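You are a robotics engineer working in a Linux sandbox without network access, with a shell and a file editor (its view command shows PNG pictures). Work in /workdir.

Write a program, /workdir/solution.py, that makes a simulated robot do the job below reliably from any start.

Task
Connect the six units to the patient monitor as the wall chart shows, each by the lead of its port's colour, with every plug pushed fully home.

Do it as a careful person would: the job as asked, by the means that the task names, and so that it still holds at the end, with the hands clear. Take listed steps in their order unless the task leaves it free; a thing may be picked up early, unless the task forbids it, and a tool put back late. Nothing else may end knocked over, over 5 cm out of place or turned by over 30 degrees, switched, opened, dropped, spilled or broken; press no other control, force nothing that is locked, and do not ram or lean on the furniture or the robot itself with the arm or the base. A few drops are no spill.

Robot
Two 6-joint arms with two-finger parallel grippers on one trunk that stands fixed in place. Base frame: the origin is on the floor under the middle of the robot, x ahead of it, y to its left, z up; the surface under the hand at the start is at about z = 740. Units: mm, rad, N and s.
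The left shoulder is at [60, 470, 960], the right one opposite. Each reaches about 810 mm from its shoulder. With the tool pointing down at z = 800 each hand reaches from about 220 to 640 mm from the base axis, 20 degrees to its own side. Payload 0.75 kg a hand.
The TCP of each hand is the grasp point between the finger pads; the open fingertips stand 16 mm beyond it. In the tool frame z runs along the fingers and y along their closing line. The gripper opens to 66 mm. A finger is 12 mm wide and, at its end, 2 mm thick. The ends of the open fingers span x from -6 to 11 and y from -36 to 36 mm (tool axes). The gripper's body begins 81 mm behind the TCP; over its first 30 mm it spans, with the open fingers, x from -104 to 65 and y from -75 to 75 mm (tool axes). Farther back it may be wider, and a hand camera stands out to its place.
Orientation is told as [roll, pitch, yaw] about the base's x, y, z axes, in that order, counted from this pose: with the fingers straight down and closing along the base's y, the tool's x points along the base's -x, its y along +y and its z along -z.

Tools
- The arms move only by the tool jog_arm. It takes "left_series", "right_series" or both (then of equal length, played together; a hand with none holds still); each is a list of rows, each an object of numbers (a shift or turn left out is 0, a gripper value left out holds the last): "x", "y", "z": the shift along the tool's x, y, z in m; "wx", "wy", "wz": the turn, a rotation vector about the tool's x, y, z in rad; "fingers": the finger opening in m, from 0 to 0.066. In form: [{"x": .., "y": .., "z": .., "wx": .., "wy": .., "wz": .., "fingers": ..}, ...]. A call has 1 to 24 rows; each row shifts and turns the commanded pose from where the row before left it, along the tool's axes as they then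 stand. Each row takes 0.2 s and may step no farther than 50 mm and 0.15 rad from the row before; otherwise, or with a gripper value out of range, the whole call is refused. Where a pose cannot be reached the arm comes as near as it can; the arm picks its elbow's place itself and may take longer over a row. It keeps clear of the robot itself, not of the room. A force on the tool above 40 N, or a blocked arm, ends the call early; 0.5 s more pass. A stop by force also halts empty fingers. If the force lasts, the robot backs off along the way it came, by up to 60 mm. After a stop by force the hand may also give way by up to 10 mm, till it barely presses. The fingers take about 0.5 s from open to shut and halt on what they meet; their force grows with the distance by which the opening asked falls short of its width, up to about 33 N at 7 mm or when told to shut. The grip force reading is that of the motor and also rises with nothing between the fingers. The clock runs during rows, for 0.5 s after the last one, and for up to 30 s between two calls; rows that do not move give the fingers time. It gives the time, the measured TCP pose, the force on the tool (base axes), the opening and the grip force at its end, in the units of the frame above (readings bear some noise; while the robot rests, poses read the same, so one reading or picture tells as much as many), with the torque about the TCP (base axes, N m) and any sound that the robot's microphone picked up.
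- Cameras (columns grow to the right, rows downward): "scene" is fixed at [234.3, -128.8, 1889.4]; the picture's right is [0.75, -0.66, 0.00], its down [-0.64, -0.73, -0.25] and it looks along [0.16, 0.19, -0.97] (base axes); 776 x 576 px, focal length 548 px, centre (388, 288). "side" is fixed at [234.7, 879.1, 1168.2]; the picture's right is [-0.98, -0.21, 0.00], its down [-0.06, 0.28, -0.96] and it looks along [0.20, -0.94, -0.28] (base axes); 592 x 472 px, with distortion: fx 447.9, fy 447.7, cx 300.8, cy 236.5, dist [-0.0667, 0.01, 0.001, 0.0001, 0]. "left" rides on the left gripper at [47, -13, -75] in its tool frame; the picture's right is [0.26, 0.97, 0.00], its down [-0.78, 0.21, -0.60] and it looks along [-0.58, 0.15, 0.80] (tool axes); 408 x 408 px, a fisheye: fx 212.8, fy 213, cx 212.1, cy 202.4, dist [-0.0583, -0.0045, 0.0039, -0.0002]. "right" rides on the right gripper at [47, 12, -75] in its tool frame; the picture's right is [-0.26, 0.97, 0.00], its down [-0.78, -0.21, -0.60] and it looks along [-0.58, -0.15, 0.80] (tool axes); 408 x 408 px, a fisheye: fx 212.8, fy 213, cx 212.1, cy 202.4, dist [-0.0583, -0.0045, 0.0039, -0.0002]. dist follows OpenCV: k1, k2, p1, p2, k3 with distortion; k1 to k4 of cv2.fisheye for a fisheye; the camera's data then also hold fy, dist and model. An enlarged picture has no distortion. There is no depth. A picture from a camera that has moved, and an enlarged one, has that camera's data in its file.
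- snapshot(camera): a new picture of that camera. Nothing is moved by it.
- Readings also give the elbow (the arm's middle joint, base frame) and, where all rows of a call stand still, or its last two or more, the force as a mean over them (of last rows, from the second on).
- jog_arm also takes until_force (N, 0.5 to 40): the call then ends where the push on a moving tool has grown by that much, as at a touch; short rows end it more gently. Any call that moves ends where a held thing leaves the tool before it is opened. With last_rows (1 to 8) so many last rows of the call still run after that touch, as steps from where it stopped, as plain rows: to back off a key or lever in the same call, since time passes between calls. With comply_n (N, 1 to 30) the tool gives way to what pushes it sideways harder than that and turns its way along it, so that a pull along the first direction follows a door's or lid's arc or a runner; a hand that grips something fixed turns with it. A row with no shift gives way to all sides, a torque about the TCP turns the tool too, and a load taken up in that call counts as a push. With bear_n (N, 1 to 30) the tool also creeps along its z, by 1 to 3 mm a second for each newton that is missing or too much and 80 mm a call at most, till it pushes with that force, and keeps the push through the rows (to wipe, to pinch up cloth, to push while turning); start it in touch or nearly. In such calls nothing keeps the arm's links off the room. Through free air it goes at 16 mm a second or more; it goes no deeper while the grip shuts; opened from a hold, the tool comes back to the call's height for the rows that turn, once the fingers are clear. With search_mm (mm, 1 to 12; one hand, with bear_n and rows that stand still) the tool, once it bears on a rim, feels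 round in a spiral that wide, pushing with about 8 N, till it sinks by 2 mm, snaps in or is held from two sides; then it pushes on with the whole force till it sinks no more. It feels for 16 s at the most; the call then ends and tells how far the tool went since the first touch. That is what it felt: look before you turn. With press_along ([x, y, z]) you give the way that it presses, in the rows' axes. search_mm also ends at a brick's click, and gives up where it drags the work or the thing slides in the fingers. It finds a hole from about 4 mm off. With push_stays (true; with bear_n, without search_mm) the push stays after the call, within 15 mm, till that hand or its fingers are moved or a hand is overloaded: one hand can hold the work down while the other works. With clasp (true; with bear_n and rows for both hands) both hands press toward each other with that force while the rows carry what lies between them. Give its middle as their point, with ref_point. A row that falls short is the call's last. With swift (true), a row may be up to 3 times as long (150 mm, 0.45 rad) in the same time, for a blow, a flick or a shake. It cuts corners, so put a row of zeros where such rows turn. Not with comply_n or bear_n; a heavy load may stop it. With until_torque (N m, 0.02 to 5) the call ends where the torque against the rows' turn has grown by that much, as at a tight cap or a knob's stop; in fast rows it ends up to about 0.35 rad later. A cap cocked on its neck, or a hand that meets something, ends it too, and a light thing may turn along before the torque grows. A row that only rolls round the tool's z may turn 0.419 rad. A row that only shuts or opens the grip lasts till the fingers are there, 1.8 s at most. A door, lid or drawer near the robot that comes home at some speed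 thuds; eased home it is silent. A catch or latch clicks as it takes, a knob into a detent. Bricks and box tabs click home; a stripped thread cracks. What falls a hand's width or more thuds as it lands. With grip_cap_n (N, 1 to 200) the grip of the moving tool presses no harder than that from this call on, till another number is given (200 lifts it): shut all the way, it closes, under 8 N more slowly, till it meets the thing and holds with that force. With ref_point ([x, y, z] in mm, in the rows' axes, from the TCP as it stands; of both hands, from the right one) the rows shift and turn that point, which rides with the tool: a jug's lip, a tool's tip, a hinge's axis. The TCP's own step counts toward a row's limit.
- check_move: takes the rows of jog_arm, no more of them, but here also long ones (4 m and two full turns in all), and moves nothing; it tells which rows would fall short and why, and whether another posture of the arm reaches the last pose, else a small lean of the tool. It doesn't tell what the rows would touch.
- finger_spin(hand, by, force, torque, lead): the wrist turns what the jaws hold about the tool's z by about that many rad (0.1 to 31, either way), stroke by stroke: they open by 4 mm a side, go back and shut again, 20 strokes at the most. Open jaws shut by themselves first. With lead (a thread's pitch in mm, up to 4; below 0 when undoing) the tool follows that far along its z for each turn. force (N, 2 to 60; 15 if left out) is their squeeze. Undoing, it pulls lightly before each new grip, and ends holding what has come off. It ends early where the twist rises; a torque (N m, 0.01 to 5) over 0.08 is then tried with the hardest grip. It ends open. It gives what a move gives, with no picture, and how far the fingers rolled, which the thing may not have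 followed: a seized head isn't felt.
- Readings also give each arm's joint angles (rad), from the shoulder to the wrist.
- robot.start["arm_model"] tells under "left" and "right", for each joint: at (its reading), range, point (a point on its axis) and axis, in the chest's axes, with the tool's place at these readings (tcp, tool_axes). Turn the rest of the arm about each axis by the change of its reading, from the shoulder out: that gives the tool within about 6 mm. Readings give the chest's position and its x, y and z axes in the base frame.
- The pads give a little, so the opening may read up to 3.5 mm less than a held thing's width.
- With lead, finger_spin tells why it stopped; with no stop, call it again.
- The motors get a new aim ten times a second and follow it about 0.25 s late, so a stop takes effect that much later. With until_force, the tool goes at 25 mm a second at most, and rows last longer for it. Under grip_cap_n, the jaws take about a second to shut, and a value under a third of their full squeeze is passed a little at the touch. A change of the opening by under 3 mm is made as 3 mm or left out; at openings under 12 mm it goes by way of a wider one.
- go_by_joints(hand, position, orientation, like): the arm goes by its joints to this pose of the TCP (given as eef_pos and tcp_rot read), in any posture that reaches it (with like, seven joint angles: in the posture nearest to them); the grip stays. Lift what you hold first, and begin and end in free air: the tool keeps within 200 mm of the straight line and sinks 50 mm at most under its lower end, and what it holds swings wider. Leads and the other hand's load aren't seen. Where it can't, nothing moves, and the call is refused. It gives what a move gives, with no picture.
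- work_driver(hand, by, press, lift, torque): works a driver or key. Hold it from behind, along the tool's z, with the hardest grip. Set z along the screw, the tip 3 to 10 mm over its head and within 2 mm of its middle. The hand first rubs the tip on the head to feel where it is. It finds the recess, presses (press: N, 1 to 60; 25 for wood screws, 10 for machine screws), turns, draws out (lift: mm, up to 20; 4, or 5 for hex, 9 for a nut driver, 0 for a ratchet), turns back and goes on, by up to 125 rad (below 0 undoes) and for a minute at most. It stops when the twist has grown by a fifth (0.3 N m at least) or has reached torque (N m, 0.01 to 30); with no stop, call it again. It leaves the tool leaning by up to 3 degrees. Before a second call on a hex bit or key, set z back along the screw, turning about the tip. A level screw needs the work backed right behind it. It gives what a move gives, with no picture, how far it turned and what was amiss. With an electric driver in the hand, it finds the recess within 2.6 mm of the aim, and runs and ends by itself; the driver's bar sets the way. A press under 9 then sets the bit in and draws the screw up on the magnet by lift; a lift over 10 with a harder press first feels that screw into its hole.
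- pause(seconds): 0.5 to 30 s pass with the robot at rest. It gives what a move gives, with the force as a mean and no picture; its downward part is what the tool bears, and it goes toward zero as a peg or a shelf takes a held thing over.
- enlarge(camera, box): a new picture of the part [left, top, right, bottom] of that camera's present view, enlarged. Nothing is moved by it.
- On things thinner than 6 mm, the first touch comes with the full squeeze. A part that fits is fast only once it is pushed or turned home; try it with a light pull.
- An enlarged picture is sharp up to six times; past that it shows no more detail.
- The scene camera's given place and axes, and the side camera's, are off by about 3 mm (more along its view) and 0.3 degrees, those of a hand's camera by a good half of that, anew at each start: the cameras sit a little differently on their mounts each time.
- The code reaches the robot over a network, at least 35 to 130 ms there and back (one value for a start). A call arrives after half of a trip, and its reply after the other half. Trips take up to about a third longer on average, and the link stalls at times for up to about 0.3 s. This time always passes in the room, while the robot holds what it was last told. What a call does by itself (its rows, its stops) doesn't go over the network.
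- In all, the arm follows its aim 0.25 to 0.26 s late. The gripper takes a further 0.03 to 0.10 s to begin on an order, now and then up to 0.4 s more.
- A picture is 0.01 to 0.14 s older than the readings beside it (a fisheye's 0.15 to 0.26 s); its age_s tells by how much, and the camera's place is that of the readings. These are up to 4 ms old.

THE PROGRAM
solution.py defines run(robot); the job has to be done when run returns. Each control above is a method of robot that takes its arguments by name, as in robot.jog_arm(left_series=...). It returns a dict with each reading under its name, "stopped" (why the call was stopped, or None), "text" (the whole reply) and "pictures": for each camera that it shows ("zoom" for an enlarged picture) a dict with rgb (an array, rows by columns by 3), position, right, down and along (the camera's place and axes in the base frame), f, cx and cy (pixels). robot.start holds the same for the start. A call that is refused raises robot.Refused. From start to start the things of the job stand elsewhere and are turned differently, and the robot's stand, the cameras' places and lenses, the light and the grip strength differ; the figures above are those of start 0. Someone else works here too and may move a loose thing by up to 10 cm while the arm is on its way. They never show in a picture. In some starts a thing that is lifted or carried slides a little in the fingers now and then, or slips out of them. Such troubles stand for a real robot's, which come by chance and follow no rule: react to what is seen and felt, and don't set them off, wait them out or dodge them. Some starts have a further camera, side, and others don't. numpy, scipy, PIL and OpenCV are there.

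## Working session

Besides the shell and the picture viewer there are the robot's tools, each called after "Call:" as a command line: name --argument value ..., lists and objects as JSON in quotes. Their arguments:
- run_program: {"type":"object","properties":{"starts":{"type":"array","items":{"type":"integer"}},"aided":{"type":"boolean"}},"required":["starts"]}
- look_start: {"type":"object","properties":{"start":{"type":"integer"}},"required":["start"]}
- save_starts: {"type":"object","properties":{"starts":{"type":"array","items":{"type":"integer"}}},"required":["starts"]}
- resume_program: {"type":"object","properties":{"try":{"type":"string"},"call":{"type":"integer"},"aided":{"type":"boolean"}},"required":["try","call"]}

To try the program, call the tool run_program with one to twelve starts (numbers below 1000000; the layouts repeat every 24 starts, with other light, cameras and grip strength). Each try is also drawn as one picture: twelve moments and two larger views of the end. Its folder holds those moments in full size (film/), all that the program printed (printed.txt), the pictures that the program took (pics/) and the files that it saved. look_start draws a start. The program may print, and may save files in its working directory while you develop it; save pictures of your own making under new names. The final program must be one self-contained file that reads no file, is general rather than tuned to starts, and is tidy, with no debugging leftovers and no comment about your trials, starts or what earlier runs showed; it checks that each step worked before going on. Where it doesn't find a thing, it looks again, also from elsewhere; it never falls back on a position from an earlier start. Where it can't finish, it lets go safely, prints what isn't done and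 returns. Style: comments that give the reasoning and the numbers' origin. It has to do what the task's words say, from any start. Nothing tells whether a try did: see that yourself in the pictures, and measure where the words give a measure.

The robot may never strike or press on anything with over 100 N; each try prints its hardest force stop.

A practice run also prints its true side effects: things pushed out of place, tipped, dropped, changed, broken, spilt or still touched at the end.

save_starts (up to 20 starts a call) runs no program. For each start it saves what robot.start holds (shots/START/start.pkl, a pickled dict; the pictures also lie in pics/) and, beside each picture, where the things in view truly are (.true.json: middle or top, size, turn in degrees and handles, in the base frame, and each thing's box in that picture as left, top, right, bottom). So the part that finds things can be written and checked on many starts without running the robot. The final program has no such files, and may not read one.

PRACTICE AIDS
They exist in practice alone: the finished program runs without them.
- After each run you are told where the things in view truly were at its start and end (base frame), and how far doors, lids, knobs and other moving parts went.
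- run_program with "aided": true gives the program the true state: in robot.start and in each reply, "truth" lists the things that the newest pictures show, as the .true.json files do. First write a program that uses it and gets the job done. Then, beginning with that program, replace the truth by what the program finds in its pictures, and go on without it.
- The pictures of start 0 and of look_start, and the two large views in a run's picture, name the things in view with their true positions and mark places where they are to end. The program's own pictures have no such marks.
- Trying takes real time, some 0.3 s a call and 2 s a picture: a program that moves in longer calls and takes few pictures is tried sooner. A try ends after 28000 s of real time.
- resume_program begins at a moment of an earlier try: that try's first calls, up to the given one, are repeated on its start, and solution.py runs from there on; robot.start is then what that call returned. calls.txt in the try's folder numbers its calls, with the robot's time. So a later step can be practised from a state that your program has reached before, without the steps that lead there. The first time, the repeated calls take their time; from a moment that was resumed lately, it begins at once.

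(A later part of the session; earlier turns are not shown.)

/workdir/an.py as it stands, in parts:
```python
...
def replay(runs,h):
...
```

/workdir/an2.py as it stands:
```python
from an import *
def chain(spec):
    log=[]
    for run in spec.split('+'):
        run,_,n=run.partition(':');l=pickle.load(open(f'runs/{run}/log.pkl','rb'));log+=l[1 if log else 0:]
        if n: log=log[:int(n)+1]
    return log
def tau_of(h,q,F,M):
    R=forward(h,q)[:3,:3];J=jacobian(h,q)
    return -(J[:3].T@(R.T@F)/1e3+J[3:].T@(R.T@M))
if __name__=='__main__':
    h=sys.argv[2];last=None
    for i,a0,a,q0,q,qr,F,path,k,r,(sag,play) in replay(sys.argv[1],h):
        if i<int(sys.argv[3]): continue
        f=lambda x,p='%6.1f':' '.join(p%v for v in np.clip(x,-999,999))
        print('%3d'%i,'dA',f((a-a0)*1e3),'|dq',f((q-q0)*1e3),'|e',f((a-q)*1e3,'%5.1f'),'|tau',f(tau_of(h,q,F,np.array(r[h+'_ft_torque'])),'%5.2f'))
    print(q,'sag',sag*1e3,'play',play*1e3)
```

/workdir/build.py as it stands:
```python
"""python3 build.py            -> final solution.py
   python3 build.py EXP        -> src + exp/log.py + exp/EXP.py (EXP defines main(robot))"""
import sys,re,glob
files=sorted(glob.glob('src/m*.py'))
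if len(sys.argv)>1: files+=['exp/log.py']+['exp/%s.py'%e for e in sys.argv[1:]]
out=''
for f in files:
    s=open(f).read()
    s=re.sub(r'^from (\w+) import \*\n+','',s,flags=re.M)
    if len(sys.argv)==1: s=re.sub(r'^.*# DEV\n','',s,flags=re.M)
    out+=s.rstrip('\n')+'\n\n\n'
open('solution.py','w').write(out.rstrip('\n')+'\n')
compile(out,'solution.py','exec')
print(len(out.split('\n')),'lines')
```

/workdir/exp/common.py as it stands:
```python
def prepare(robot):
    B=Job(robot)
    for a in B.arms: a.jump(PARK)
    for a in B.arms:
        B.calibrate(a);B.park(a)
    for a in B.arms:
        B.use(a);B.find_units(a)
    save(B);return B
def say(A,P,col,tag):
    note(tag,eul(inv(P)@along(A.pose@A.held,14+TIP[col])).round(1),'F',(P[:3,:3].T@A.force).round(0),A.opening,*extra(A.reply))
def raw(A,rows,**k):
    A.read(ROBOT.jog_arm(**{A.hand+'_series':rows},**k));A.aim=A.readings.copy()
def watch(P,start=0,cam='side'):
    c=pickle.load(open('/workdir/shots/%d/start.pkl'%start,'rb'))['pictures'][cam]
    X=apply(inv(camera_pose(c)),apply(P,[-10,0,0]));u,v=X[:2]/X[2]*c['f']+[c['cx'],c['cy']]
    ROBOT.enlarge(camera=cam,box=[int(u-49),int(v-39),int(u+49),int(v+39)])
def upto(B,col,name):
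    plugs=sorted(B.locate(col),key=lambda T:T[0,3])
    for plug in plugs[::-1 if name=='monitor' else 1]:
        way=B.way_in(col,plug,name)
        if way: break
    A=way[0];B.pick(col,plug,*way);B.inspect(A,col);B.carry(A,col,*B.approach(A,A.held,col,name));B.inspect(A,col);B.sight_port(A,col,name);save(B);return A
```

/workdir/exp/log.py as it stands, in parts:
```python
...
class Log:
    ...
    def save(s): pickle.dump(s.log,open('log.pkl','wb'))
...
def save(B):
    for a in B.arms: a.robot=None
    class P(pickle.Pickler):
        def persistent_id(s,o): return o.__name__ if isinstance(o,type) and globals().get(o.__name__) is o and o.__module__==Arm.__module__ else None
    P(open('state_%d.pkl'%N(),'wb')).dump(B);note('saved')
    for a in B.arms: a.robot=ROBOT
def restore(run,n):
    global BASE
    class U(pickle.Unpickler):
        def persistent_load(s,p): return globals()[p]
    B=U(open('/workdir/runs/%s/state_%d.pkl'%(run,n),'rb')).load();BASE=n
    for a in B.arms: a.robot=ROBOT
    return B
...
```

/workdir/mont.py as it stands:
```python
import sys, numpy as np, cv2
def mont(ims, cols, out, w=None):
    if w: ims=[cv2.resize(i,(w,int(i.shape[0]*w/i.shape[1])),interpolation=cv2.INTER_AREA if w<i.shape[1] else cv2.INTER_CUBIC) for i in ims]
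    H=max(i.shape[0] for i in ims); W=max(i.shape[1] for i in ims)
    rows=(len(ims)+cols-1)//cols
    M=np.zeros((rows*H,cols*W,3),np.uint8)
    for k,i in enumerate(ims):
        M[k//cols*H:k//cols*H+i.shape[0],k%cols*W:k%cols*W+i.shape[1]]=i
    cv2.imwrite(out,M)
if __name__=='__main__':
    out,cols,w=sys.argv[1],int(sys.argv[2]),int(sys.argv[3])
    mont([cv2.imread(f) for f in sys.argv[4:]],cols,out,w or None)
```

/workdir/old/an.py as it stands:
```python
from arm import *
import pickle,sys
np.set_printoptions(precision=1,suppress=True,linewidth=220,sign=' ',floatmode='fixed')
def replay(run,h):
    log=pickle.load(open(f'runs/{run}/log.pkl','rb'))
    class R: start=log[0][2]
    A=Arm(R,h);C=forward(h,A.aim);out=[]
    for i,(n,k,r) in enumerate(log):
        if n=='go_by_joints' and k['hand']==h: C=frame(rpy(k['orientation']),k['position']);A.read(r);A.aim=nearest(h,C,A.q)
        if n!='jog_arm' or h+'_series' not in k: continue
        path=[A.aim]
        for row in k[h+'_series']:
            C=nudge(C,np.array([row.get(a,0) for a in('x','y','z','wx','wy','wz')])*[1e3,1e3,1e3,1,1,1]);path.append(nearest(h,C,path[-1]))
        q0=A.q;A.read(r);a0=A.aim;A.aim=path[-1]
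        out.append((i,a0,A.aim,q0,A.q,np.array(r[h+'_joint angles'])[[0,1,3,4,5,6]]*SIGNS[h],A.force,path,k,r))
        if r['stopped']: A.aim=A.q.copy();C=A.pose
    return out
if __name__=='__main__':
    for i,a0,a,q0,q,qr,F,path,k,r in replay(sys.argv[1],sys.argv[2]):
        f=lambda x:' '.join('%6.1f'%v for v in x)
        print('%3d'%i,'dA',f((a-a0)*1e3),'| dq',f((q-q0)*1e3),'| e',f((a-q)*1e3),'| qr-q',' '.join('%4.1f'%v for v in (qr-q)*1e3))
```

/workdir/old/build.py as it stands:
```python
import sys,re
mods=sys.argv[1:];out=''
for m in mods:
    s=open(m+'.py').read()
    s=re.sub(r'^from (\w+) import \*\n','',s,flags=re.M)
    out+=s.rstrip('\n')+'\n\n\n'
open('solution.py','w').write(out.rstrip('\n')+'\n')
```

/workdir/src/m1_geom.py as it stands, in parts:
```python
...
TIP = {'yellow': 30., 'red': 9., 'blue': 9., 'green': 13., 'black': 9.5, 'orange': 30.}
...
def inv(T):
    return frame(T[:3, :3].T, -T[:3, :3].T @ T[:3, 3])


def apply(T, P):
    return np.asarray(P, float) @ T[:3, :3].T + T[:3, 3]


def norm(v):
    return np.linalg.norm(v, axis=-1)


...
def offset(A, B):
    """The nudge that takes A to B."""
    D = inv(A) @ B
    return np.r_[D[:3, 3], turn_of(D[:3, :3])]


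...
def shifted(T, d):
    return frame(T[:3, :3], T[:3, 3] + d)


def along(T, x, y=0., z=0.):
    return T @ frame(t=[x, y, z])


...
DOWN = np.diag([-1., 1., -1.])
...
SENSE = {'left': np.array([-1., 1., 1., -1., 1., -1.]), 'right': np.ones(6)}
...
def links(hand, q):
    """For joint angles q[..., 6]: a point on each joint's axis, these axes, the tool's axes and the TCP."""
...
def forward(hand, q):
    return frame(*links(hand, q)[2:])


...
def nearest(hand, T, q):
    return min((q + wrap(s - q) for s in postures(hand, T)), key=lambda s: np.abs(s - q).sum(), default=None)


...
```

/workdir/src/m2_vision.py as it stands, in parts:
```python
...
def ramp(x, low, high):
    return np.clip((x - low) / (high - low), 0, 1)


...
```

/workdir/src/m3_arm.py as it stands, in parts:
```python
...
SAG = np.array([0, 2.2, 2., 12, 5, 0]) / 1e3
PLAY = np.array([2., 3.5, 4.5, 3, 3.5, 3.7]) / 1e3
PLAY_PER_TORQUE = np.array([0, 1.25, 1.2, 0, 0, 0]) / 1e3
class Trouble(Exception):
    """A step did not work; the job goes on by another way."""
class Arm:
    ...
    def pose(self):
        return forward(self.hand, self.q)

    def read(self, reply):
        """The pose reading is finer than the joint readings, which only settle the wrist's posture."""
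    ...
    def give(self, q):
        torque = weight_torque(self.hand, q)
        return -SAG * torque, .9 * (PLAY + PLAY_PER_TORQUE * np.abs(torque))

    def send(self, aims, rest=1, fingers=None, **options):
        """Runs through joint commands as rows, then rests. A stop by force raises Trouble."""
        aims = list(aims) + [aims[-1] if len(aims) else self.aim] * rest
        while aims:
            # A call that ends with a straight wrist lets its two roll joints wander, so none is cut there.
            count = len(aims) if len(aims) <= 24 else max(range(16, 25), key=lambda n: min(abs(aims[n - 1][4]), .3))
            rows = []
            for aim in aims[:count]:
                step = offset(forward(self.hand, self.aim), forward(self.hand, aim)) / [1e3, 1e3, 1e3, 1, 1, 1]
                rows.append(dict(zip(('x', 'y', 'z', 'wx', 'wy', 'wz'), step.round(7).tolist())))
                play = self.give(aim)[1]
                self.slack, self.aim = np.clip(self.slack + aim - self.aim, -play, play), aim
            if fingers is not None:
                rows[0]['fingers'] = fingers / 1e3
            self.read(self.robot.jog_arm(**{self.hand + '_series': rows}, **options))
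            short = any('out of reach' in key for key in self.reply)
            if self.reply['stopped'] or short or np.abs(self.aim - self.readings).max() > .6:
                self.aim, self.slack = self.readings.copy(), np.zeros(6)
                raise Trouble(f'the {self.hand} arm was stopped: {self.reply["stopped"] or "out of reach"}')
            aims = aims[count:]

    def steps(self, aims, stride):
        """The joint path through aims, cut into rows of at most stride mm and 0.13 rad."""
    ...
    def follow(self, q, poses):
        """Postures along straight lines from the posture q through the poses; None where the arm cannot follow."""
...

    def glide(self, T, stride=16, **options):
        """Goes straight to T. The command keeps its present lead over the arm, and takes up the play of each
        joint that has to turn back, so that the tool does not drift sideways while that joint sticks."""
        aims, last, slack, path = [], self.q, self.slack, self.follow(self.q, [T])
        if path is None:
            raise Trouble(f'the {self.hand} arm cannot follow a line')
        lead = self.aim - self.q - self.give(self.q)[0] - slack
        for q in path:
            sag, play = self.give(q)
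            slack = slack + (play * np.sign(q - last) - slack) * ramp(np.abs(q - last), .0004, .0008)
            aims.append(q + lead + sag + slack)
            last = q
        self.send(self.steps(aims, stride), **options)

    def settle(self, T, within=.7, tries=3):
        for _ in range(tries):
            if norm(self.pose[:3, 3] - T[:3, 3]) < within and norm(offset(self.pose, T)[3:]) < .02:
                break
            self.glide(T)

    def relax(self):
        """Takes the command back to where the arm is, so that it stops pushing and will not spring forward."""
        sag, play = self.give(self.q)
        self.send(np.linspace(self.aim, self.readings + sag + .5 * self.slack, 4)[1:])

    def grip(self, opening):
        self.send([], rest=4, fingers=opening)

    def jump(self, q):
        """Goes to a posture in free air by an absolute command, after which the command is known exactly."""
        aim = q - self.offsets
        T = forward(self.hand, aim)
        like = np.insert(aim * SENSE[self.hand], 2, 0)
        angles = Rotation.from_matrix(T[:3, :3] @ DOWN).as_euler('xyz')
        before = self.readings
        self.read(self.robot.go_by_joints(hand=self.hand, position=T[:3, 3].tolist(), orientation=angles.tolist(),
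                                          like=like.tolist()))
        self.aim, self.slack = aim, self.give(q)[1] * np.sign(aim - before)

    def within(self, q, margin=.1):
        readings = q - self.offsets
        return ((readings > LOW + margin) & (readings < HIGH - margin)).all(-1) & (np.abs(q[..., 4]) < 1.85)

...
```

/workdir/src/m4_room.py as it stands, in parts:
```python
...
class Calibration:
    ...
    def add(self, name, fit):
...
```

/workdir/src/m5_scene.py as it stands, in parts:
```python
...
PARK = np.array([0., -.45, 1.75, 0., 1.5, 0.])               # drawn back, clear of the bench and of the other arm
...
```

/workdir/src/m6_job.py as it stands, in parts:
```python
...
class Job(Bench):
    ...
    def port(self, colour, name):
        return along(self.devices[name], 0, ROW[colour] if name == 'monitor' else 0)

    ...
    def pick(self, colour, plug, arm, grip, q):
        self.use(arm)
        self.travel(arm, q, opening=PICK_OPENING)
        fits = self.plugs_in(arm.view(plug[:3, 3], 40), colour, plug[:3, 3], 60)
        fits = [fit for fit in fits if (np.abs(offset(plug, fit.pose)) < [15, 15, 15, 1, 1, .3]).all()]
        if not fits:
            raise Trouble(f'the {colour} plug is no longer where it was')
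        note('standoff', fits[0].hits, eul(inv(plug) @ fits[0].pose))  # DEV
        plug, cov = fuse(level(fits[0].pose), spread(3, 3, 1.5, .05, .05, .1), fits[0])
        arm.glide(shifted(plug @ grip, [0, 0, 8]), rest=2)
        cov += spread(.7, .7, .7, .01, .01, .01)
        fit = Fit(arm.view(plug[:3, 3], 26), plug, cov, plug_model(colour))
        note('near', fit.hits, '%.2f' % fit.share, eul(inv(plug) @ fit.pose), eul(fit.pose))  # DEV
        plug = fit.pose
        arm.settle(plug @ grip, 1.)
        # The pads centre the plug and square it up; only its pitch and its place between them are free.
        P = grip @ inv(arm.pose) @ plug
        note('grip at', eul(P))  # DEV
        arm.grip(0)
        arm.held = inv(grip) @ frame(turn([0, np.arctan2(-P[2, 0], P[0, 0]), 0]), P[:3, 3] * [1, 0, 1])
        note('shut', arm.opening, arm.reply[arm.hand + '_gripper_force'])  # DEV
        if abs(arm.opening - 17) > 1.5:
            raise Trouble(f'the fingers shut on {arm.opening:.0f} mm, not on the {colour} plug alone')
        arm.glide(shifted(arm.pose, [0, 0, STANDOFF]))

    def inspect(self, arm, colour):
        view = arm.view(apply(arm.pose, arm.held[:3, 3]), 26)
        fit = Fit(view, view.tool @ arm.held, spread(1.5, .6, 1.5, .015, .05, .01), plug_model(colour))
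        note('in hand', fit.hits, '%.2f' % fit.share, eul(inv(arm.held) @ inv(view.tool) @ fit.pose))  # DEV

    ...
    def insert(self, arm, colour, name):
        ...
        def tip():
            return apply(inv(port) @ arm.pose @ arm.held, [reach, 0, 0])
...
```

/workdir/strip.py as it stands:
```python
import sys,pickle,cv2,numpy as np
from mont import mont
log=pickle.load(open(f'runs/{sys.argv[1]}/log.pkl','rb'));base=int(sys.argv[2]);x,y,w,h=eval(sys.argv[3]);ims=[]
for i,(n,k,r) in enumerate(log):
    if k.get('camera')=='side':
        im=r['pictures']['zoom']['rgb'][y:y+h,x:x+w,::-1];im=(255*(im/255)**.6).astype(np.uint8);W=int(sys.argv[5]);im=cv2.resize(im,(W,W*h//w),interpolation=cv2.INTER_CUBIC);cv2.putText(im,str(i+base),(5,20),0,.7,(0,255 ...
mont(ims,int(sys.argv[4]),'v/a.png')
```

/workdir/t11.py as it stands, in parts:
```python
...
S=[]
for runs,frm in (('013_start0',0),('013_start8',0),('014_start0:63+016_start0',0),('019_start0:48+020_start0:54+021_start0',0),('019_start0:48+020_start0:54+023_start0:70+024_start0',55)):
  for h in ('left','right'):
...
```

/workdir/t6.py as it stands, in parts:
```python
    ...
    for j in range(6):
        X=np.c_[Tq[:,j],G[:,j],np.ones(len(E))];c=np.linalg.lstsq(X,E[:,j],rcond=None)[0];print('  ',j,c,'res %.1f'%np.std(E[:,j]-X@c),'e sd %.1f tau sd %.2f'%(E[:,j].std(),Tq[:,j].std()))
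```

```bash
cd /workdir; cat > t12.py <<'E'
from an2 import *
for spec,h,lo,hi in (('019_start0:48+020_start0:54+023_start0','right',77,99),('019_start0:48+020_start0:54+021_start0','right',74,85),('014_start0:63+016_start0','left',74,87)):
    X=[];Y=[];Z=[]
    for i,a0,a,q0,q,qr,F,path,k,r,(sag,play) in replay(spec,h):
        if lo<=i<=hi:
            pts,ax,R,tcp=links(h,q);tip=tcp+[20,0,-12]
            X.append(-np.cross(ax,tip-pts)@F/1e3);Y.append((a-qr)*1e3);Z.append(r[h+'_ft_torque'])
    X=np.array(X);Y=np.array(Y);print(h,q,Z[0],Z[-1])
    for j in range(6):
        c=np.polyfit(X[:,j],Y[:,j],1);print('  ',j,'mrad/Nm %.1f'%c[0],'tau range %.2f'%np.ptp(X[:,j]),'res %.1f'%np.std(Y[:,j]-np.polyval(c,X[:,j])))
E
python3 t12.py
```

```text
right [ 0.99  1.13  0.78 -0.78  1.06  1.65] [0.14, -0.11, 0.13] [0.0, -0.08, 0.01]
   0 mrad/Nm 13.6 tau range 2.70 res 1.6
   1 mrad/Nm 2.0 tau range 0.53 res 1.7
   2 mrad/Nm -1.0 tau range 1.81 res 3.7
   3 mrad/Nm 17.3 tau range 0.84 res 1.3
   4 mrad/Nm 8.2 tau range 2.00 res 1.3
   5 mrad/Nm 164.6 tau range 0.04 res 3.1
right [ 0.59  0.46  2.22 -1.67  0.58  2.58] [-0.09, -0.08, -0.02] [-0.19, -0.01, -0.18]
   0 mrad/Nm 15.0 tau range 2.65 res 3.2
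   1 mrad/Nm 2.8 tau range 2.54 res 1.0
   2 mrad/Nm 3.9 tau range 7.55 res 1.8
   3 mrad/Nm 8.7 tau range 1.70 res 2.1
   4 mrad/Nm 8.8 tau range 0.98 res 1.0
   5 mrad/Nm 97.5 tau range 0.04 res 6.6
left [-0.89  0.86  1.33  1.03  0.54 -1.45] [-0.07, 0.0, -0.16] [0.2, 0.05, -0.08]
   0 mrad/Nm -0.2 tau range 0.79 res 3.2
   1 mrad/Nm 6.7 tau range 2.14 res 4.6
   2 mrad/Nm 4.1 tau range 6.64 res 2.0
   3 mrad/Nm 15.3 tau range 1.27 res 2.3
   4 mrad/Nm 4.2 tau range 4.29 res 1.8
   5 mrad/Nm 6.7 tau range 0.15 res 4.2
```

```bash
cd /workdir; python3 - <<'E'
def sub(f,a,b):
    s=open(f).read();assert a in s,(f,a);open(f,'w').write(s.replace(a,b))
f='src/m3_arm.py'
s=open(f).read()
old=s[s.index("    def glide("):s.index("    def relax(")]
new='''    def aims_to(self, T):
        """Commands that go straight to T. They keep the present lead over the arm, and take up the play of each
        joint that has to turn back, so that the tool does not drift sideways while that joint sticks."""
        aims, last, slack, path = [], self.q, self.slack, self.follow(self.q, [T])
        if path is None:
            raise Trouble(f'the {self.hand} arm cannot follow a line')
        lead = self.aim - self.q - self.give(self.q)[0] - slack
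        for q in path:
            sag, play = self.give(q)
            slack = slack + (play * np.sign(q - last) - slack) * ramp(np.abs(q - last), .0008, .002)
            aims.append(q + lead + sag + slack)
            last = q
        return aims

    def glide(self, T, stride=16, **options):
        self.send(self.steps(self.aims_to(T), stride), **options)

    def creep(self, T):
        """A short move to T. Rows scatter by a millimetre or two; an absolute command hardly does."""
        self.command(self.aims_to(T)[-1])

    def lean(self, point, force):
        """The lead in the joints' commands with which a point of the tool presses with a force."""
        points, axes, _, _ = links(self.hand, self.q)
        return SOFTNESS * (np.cross(axes, point - points) @ force) / 1e3

'''
s=s.replace(old,new)
old=s[s.index("    def jump("):s.index("    def within(")]
new='''    def command(self, aim):
        """Sets the joints' command outright, after which it is known exactly."""
        T, play = forward(self.hand, aim), self.give(aim)[1]
        angles = Rotation.from_matrix(T[:3, :3] @ DOWN).as_euler('xyz')
        self.read(self.robot.go_by_joints(hand=self.hand, position=T[:3, 3].tolist(), orientation=angles.tolist(),
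                                          like=np.insert(aim * SENSE[self.hand], 2, 0).tolist()))
        self.slack, self.aim = np.clip(self.slack + aim - self.aim, -play, play), aim
        self.check()

    def check(self):
        short = any('out of reach' in key for key in self.reply)
        if self.reply['stopped'] or short or np.abs(self.aim - self.readings).max() > .6:
            self.aim, self.slack = self.readings.copy(), np.zeros(6)
            raise Trouble(f'the {self.hand} arm was stopped: {self.reply["stopped"] or "out of reach"}')

'''
s=s.replace(old,new)
old=s[s.index("            short = any('out of reach' in key for key in self.reply)\n            if"):s.index("            aims = aims[count:]")]
s=s.replace(old,"            self.check()\n")
s=s.replace("PLAY = np.array(","SOFTNESS = np.array([14., 3, 4, 14, 6, 14]) / 1e3\nPLAY = np.array(")
open(f,'w').write(s)
sub('exp/common.py',"a.jump(PARK)","a.command(PARK)")
sub('src/m6_job.py',"        arm.settle(plug @ grip, 1.)\n","        for _ in range(2):\n            arm.creep(plug @ grip)\n            if norm(offset(arm.pose, plug @ grip)[:3]) < 1.2:\n                break\n")
E
cat > exp/e8.py <<'E'
def main(robot):
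    B=restore('023_start0',70);A=B.arms[1];col='black';P=B.port(col,'monitor');reach=14+TIP[col];ax=P[:3,0]
    at=lambda d:along(P,d-reach)@inv(A.held);tip=lambda:apply(A.pose@A.held,[reach,0,0])
    A.glide(at(-20));say(A,P,col,'at')
    for gap in (13,8,4,1.5):
        A.creep(at(-gap));say(A,P,col,'at')
    save(B);watch(P);lead=A.aim-A.q
    for F in (0,3,6,9,12,15,18,21,24,27):
        d=apply(inv(P),tip())[0];aim=nearest(A.hand,at(d+1.5+1.5*(F==0)),A.q)+lead+A.lean(tip(),F*ax)
        A.command(aim);say(A,P,col,'push %d'%F);watch(P)
        if 'snap' in A.reply['text'] or norm(A.force)>35: break
E
python3 build.py common e8
```

```text
1289 lines
```

Call:
resume_program --try "023_start0" --call 70

```text
start 0: the program crashed; ended at 161 s after 19 calls; force stops 0; side effects: pm black lead a is still touched; picture: runs/025_start0/film.png
truly, at the start (base frame, mm): red lead middle [367.0, 210.0, 743.0]; red plug middle [372.0, 341.0, 747.0], turned -7.0 degrees; red plug middle [417.0, 335.0, 747.0], turned -7.0 degrees; blue lead middle [457.0, 209.0, 744.0]; blue plug middle [462.0, 339.0, 747.0], turned -21.0 degrees; blue plug middle [505.0, 323.0, 747.0], turned -21.0 degrees; yellow lead middle [385.0, 20.0, 743.0]; yellow plug middle [348.0, 116.0, 747.0], turned 8.0 degrees; yellow plug middle [394.0, 123.0, 747.0], turned 8.0 degrees; orange lead middle [486.0, 119.0, 743.0]; orange plug middle [439.0, 27.0, 747.0], turned 166.0 degrees; orange plug middle [483.0, 16.0, 747.0], turned 166.0 degrees; green lead middle [263.0, -135.0, 743.0]; green plug middle [282.0, -263.0, 747.0], turned -161.0 degrees; green plug middle [325.0, -248.0, 747.0], turned -161.0 degrees; black lead middle [415.0, -226.0, 743.0]
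truly, at the end (base frame, mm): red lead middle [367.0, 210.0, 743.0]; red plug middle [372.0, 341.0, 747.0], turned -7.0 degrees; red plug middle [417.0, 335.0, 747.0], turned -7.0 degrees; blue lead middle [457.0, 209.0, 744.0]; blue plug middle [462.0, 339.0, 747.0], turned -21.0 degrees; blue plug middle [505.0, 323.0, 747.0], turned -21.0 degrees; yellow lead middle [385.0, 20.0, 743.0]; yellow plug middle [348.0, 116.0, 747.0], turned 8.0 degrees; yellow plug middle [394.0, 123.0, 747.0], turned 8.0 degrees; orange lead middle [486.0, 119.0, 743.0]; orange plug middle [439.0, 27.0, 747.0], turned 166.0 degrees; orange plug middle [483.0, 16.0, 747.0], turned 166.0 degrees; green lead middle [263.0, -135.0, 743.0]; green plug middle [282.0, -263.0, 747.0], turned -161.0 degrees; green plug middle [325.0, -248.0, 747.0], turned -161.0 degrees; black lead middle [439.0, -129.0, 759.0]
calls 19 real 27 s, in calls 27 s
Traceback (most recent call last):
  File "solution.py", line 1226, in run
    try: main(robot)
         ~~~~^^^^^^^
  File "solution.py", line 1285, in main
    A.command(aim);say(A,P,col,'push %d'%F);watch(P)
    ~~~~~~~~~^^^^^
  File "solution.py", line 665, in command
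    self.check()
    ~~~~~~~~~~^^
  File "solution.py", line 671, in check
    raise Trouble(f'the {self.hand} arm was stopped: {self.reply["stopped"] or "out of reach"}')
<run_path>.Trouble: the right arm was stopped: stopped (right hand): the arm was blocked; the commanded pose is now the measured one
```

```bash
cd /workdir && cat runs/025_start0/notes.txt; python3 strip.py 025_start0 70 "200,170,170,110" 4 340
```

```text
71 at [-21.1   1.5   1.9  -0.3   0.    0.4] F [ -6. -11.   4.] 16.7
72 at [-11.2  -2.9  -1.4   0.1   0.2  -0.3] F [ -5. -11.   3.] 16.7
73 at [-9.6  0.7 -0.4  0.2  0.2  0. ] F [ -6. -13.   3.] 16.7
74 at [-3.8 -0.5  0.8 -0.2 -0.  -0.1] F [ -6. -14.   3.] 16.7
75 at [-1.9  2.3 -0.7  0.1 -0.2  0.2] F [-4. -8.  3.] 16.7
75 saved
77 push 0 [ 1.6 -0.5 -1.  -0.1 -0.   0.1] F [-4. -8.  5.] 16.7
79 push 3 [ 2.8 -0.4 -0.9 -0.  -0.2  0.3] F [-4. -1.  2.] 16.7
81 push 6 [ 4.1 -0.4 -0.8 -0.   0.1  0. ] F [-13. -14.   4.] 16.7
83 push 9 [ 4.8 -0.5 -0.7  0.1  0.  -0.1] F [-11.  -4.   2.] 16.7
85 push 12 [ 5.7 -0.4 -0.9 -0.1  0.3  0.1] F [-21. -17.   4.] 16.7
87 push 15 [ 6.1 -0.5 -1.  -0.1  0.4  0.1] F [-21. -13.   3.] 16.7
```

View /workdir/v/a.png

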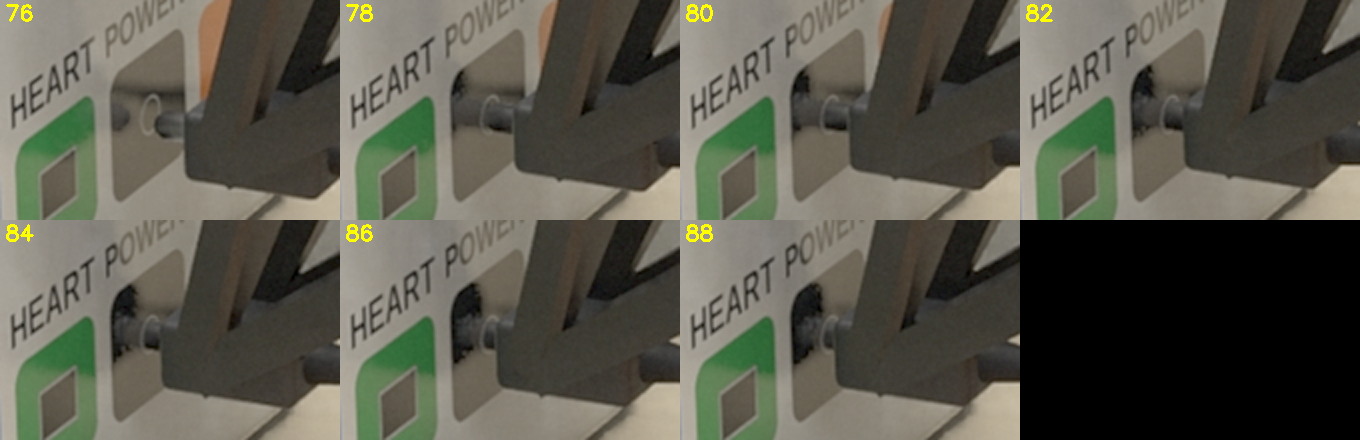

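```bash
cd /workdir; cat > an3.py <<'E'
from an2 import *
def table(run,h,base=0,lo=0,hi=999):
    log=chain(run);last=None;out=[]
    for i,(n,k,r) in enumerate(log):
        if not isinstance(r,dict) or h+'_joint angles' not in r: continue
        qr=np.array(r[h+'_joint angles'])[[0,1,3,4,5,6]]*SENSE[h]
        if n=='go_by_joints' and k['hand']==h:
            a=np.array(k['like'])[[0,1,3,4,5,6]]*SENSE[h]
            if lo<=i+base<=hi: out.append((i+base,a,qr,last,r))
            last=(a,qr,r['time'])
        elif n=='jog_arm': last=(None,qr,r['time'])
    return out
if __name__=='__main__':
    f=lambda x,p='%4.0f':' '.join(p%v for v in np.clip(x,-999,999))
    for i,a,q,last,r in table(sys.argv[1],sys.argv[2],*map(int,sys.argv[3:])):
        print(i,'dA',f((a-last[0])*1e3) if last and last[0] is not None else ' '*29,'|dq',f((q-last[1])*1e3) if last else '','|e',f((a-q)*1e3),'| dt %.1f'%(r['time']-last[2]) if last else '')
E
python3 an3.py 025_start0 right 70
```

```text
72 dA                               |dq  -19    9   -9    4  -10   -2 |e    0   -7  -13   -6   -4    2 | dt 0.9
73 dA   -3   12  -29    4   12  -19 |dq    0   12  -28    7    5  -18 |e   -3   -7  -14   -9    3    1 | dt 0.8
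74 dA   -9    8  -17    1    2  -14 |dq   -9    7  -16    0    5  -15 |e   -2   -5  -15   -8    1    2 | dt 0.9
75 dA   -4    5   -7    2  -11   -4 |dq   -2   11  -14    0   -5   -6 |e   -4  -12   -9   -6   -5    3 | dt 0.8
77 dA   -7   -2   -1    5    1   -7 |dq   -9    0   -1    0   -2   -7 |e   -2  -14   -8   -1   -2    3 | dt 1.1
79 dA  -25    3   -9   -4    0   -6 |dq   -1    0    0    0   -3    0 |e  -26  -11  -17   -5    1   -2 | dt 1.0
81 dA  -24    2   -6   -4    0   -4 |dq   -2    3  -11    7    5   -7 |e  -48  -12  -12  -16   -4    1 | dt 1.0
83 dA  -24    2   -6   -4    0   -4 |dq   -2    2    0    0   -2    2 |e  -70  -12  -19  -20   -1   -5 | dt 1.0
85 dA  -23    1   -4   -5    0   -2 |dq   -2    4  -10    9    6  -14 |e  -91  -15  -13  -34   -7    7 | dt 1.0
87 dA  -23    1   -5   -5    0   -3 |dq    0    0    0    0   -2   -2 |e -115  -14  -18  -39   -5    6 | dt 1.0
89 dA  -23    0   -3   -5    0   -1 |dq   -3    1   -6   -2    0   -1 |e -134  -15  -14  -42   -5    6 | dt 1.5
```

```bash
cd /workdir && cat > exp/e8.py <<'E'
def main(robot):
    B=restore('025_start0',75);A=B.arms[1];col='black';P=B.port(col,'monitor');reach=14+TIP[col];ax=P[:3,0]
    at=lambda d:along(P,d-reach)@inv(A.held);tip=lambda:apply(A.pose@A.held,[reach,0,0])
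    lead=A.aim-A.q
    for F in (0,3,7,11,14,17,20,23,26):
        d=apply(inv(P),tip())[0];aim=nearest(A.hand,at(d+1.5+1.5*(F==0)),A.q)+lead+A.lean(tip(),F*ax)
        if F<5: A.command(aim)
        else: A.send(A.steps([aim],6),rest=2)
        say(A,P,col,'push %d lead %.0f'%(F,1e3*(A.aim-A.readings)[0]))
        if 'snap' in A.reply['text'] or norm(A.force)>36: break
    watch(P);save(B);B.home.add((col,'monitor'))
    A.relax();say(A,P,col,'relax');watch(P);B.inspect(A,col);A.grip(28);say(A,P,col,'open');watch(P)
    A.glide(shifted(along(A.pose,0,0,-25),[0,0,25]),rest=2);watch(P)
E
python3 build.py common e8
```

```text
1291 lines
```

Call:
resume_program --try "025_start0" --call 75

```text
start 0: the program crashed; ended at 163 s after 6 calls; force stops 0; side effects: pm black lead a is still touched; picture: runs/026_start0/film.png
truly, at the start (base frame, mm): red lead middle [367.0, 210.0, 743.0]; red plug middle [372.0, 341.0, 747.0], turned -7.0 degrees; red plug middle [417.0, 335.0, 747.0], turned -7.0 degrees; blue lead middle [457.0, 209.0, 744.0]; blue plug middle [462.0, 339.0, 747.0], turned -21.0 degrees; blue plug middle [505.0, 323.0, 747.0], turned -21.0 degrees; yellow lead middle [385.0, 20.0, 743.0]; yellow plug middle [348.0, 116.0, 747.0], turned 8.0 degrees; yellow plug middle [394.0, 123.0, 747.0], turned 8.0 degrees; orange lead middle [486.0, 119.0, 743.0]; orange plug middle [439.0, 27.0, 747.0], turned 166.0 degrees; orange plug middle [483.0, 16.0, 747.0], turned 166.0 degrees; green lead middle [263.0, -135.0, 743.0]; green plug middle [282.0, -263.0, 747.0], turned -161.0 degrees; green plug middle [325.0, -248.0, 747.0], turned -161.0 degrees; black lead middle [415.0, -226.0, 743.0]
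truly, at the end (base frame, mm): red lead middle [367.0, 210.0, 743.0]; red plug middle [372.0, 341.0, 747.0], turned -7.0 degrees; red plug middle [417.0, 335.0, 747.0], turned -7.0 degrees; blue lead middle [457.0, 209.0, 744.0]; blue plug middle [462.0, 339.0, 747.0], turned -21.0 degrees; blue plug middle [505.0, 323.0, 747.0], turned -21.0 degrees; yellow lead middle [385.0, 20.0, 743.0]; yellow plug middle [348.0, 116.0, 747.0], turned 8.0 degrees; yellow plug middle [394.0, 123.0, 747.0], turned 8.0 degrees; orange lead middle [486.0, 119.0, 743.0]; orange plug middle [439.0, 27.0, 747.0], turned 166.0 degrees; orange plug middle [483.0, 16.0, 747.0], turned 166.0 degrees; green lead middle [263.0, -135.0, 743.0]; green plug middle [282.0, -263.0, 747.0], turned -161.0 degrees; green plug middle [325.0, -248.0, 747.0], turned -161.0 degrees; black lead middle [439.0, -129.0, 759.0]
calls 6 real 15 s, in calls 15 s
Traceback (most recent call last):
  File "solution.py", line 1226, in run
    try: main(robot)
         ~~~~^^^^^^^
  File "solution.py", line 1283, in main
    else: A.send(A.steps([aim],6),rest=2)
          ~~~~~~^^^^^^^^^^^^^^^^^^^^^^^^^
  File "solution.py", line 586, in send
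    self.check()
    ~~~~~~~~~~^^
  File "solution.py", line 671, in check
    raise Trouble(f'the {self.hand} arm was stopped: {self.reply["stopped"] or "out of reach"}')
<run_path>.Trouble: the right arm was stopped: stopped in row 5 (right hand): the arm was blocked; the commanded pose is now the measured one
```

```bash
cd /workdir && cat runs/026_start0/notes.txt; python3 strip.py 026_start0 75 "200,150,220,150" 4 380
```

```text
76 push 0 lead -3 [ 1.6 -0.4 -0.9 -0.1 -0.   0.1] F [-4. -7.  4.] 16.7
77 push 3 lead -27 [ 2.7  0.  -0.8 -0.1 -0.   0.4] F [-6. -6.  3.] 16.7
78 push 7 lead -54 [ 4.4 -0.3 -0.7  0.1  0.1  0.3] F [-13. -12.   3.] 16.7
79 push 11 lead -85 [ 5.7 -0.3 -0.7 -0.   0.1  0.2] F [-17. -12.   3.] 16.7
80 push 14 lead -108 [ 6.  -0.4 -0.8  0.   0.1  0.1] F [-20. -13.   4.] 16.7Traceback (most recent call last):
  File "/workdir/strip.py", line 7, in <module>
    mont(ims,int(sys.argv[4]),'v/a.png')
    ~~~~^^^^^^^^^^^^^^^^^^^^^^^^^^^^^^^^
  File "/workdir/mont.py", line 4, in mont
    H=max(i.shape[0] for i in ims); W=max(i.shape[1] for i in ims)
ValueError: max() iterable argument is empty
```

```bash
cd /workdir && wc -l src/*.py exp/*.py && cat build.py
```

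```text
  164 src/m1_geom.py
  354 src/m2_vision.py
  177 src/m3_arm.py
  141 src/m4_room.py
  130 src/m5_scene.py
  243 src/m6_job.py
   22 exp/common.py
   21 exp/e4.py
    8 exp/e5.py
   11 exp/e6.py
    5 exp/e7.py
   13 exp/e8.py
   38 exp/log.py
 1327 total
"""python3 build.py            -> final solution.py
   python3 build.py EXP        -> src + exp/log.py + exp/EXP.py (EXP defines main(robot))"""
import sys,re,glob
files=sorted(glob.glob('src/m*.py'))
if len(sys.argv)>1: files+=['exp/log.py']+['exp/%s.py'%e for e in sys.argv[1:]]
out=''
for f in files:
    s=open(f).read()
    s=re.sub(r'^from (\w+) import \*\n+','',s,flags=re.M)
    if len(sys.argv)==1: s=re.sub(r'^.*# DEV\n','',s,flags=re.M)
    out+=s.rstrip('\n')+'\n\n\n'
open('solution.py','w').write(out.rstrip('\n')+'\n')
compile(out,'solution.py','exec')
print(len(out.split('\n')),'lines')
```

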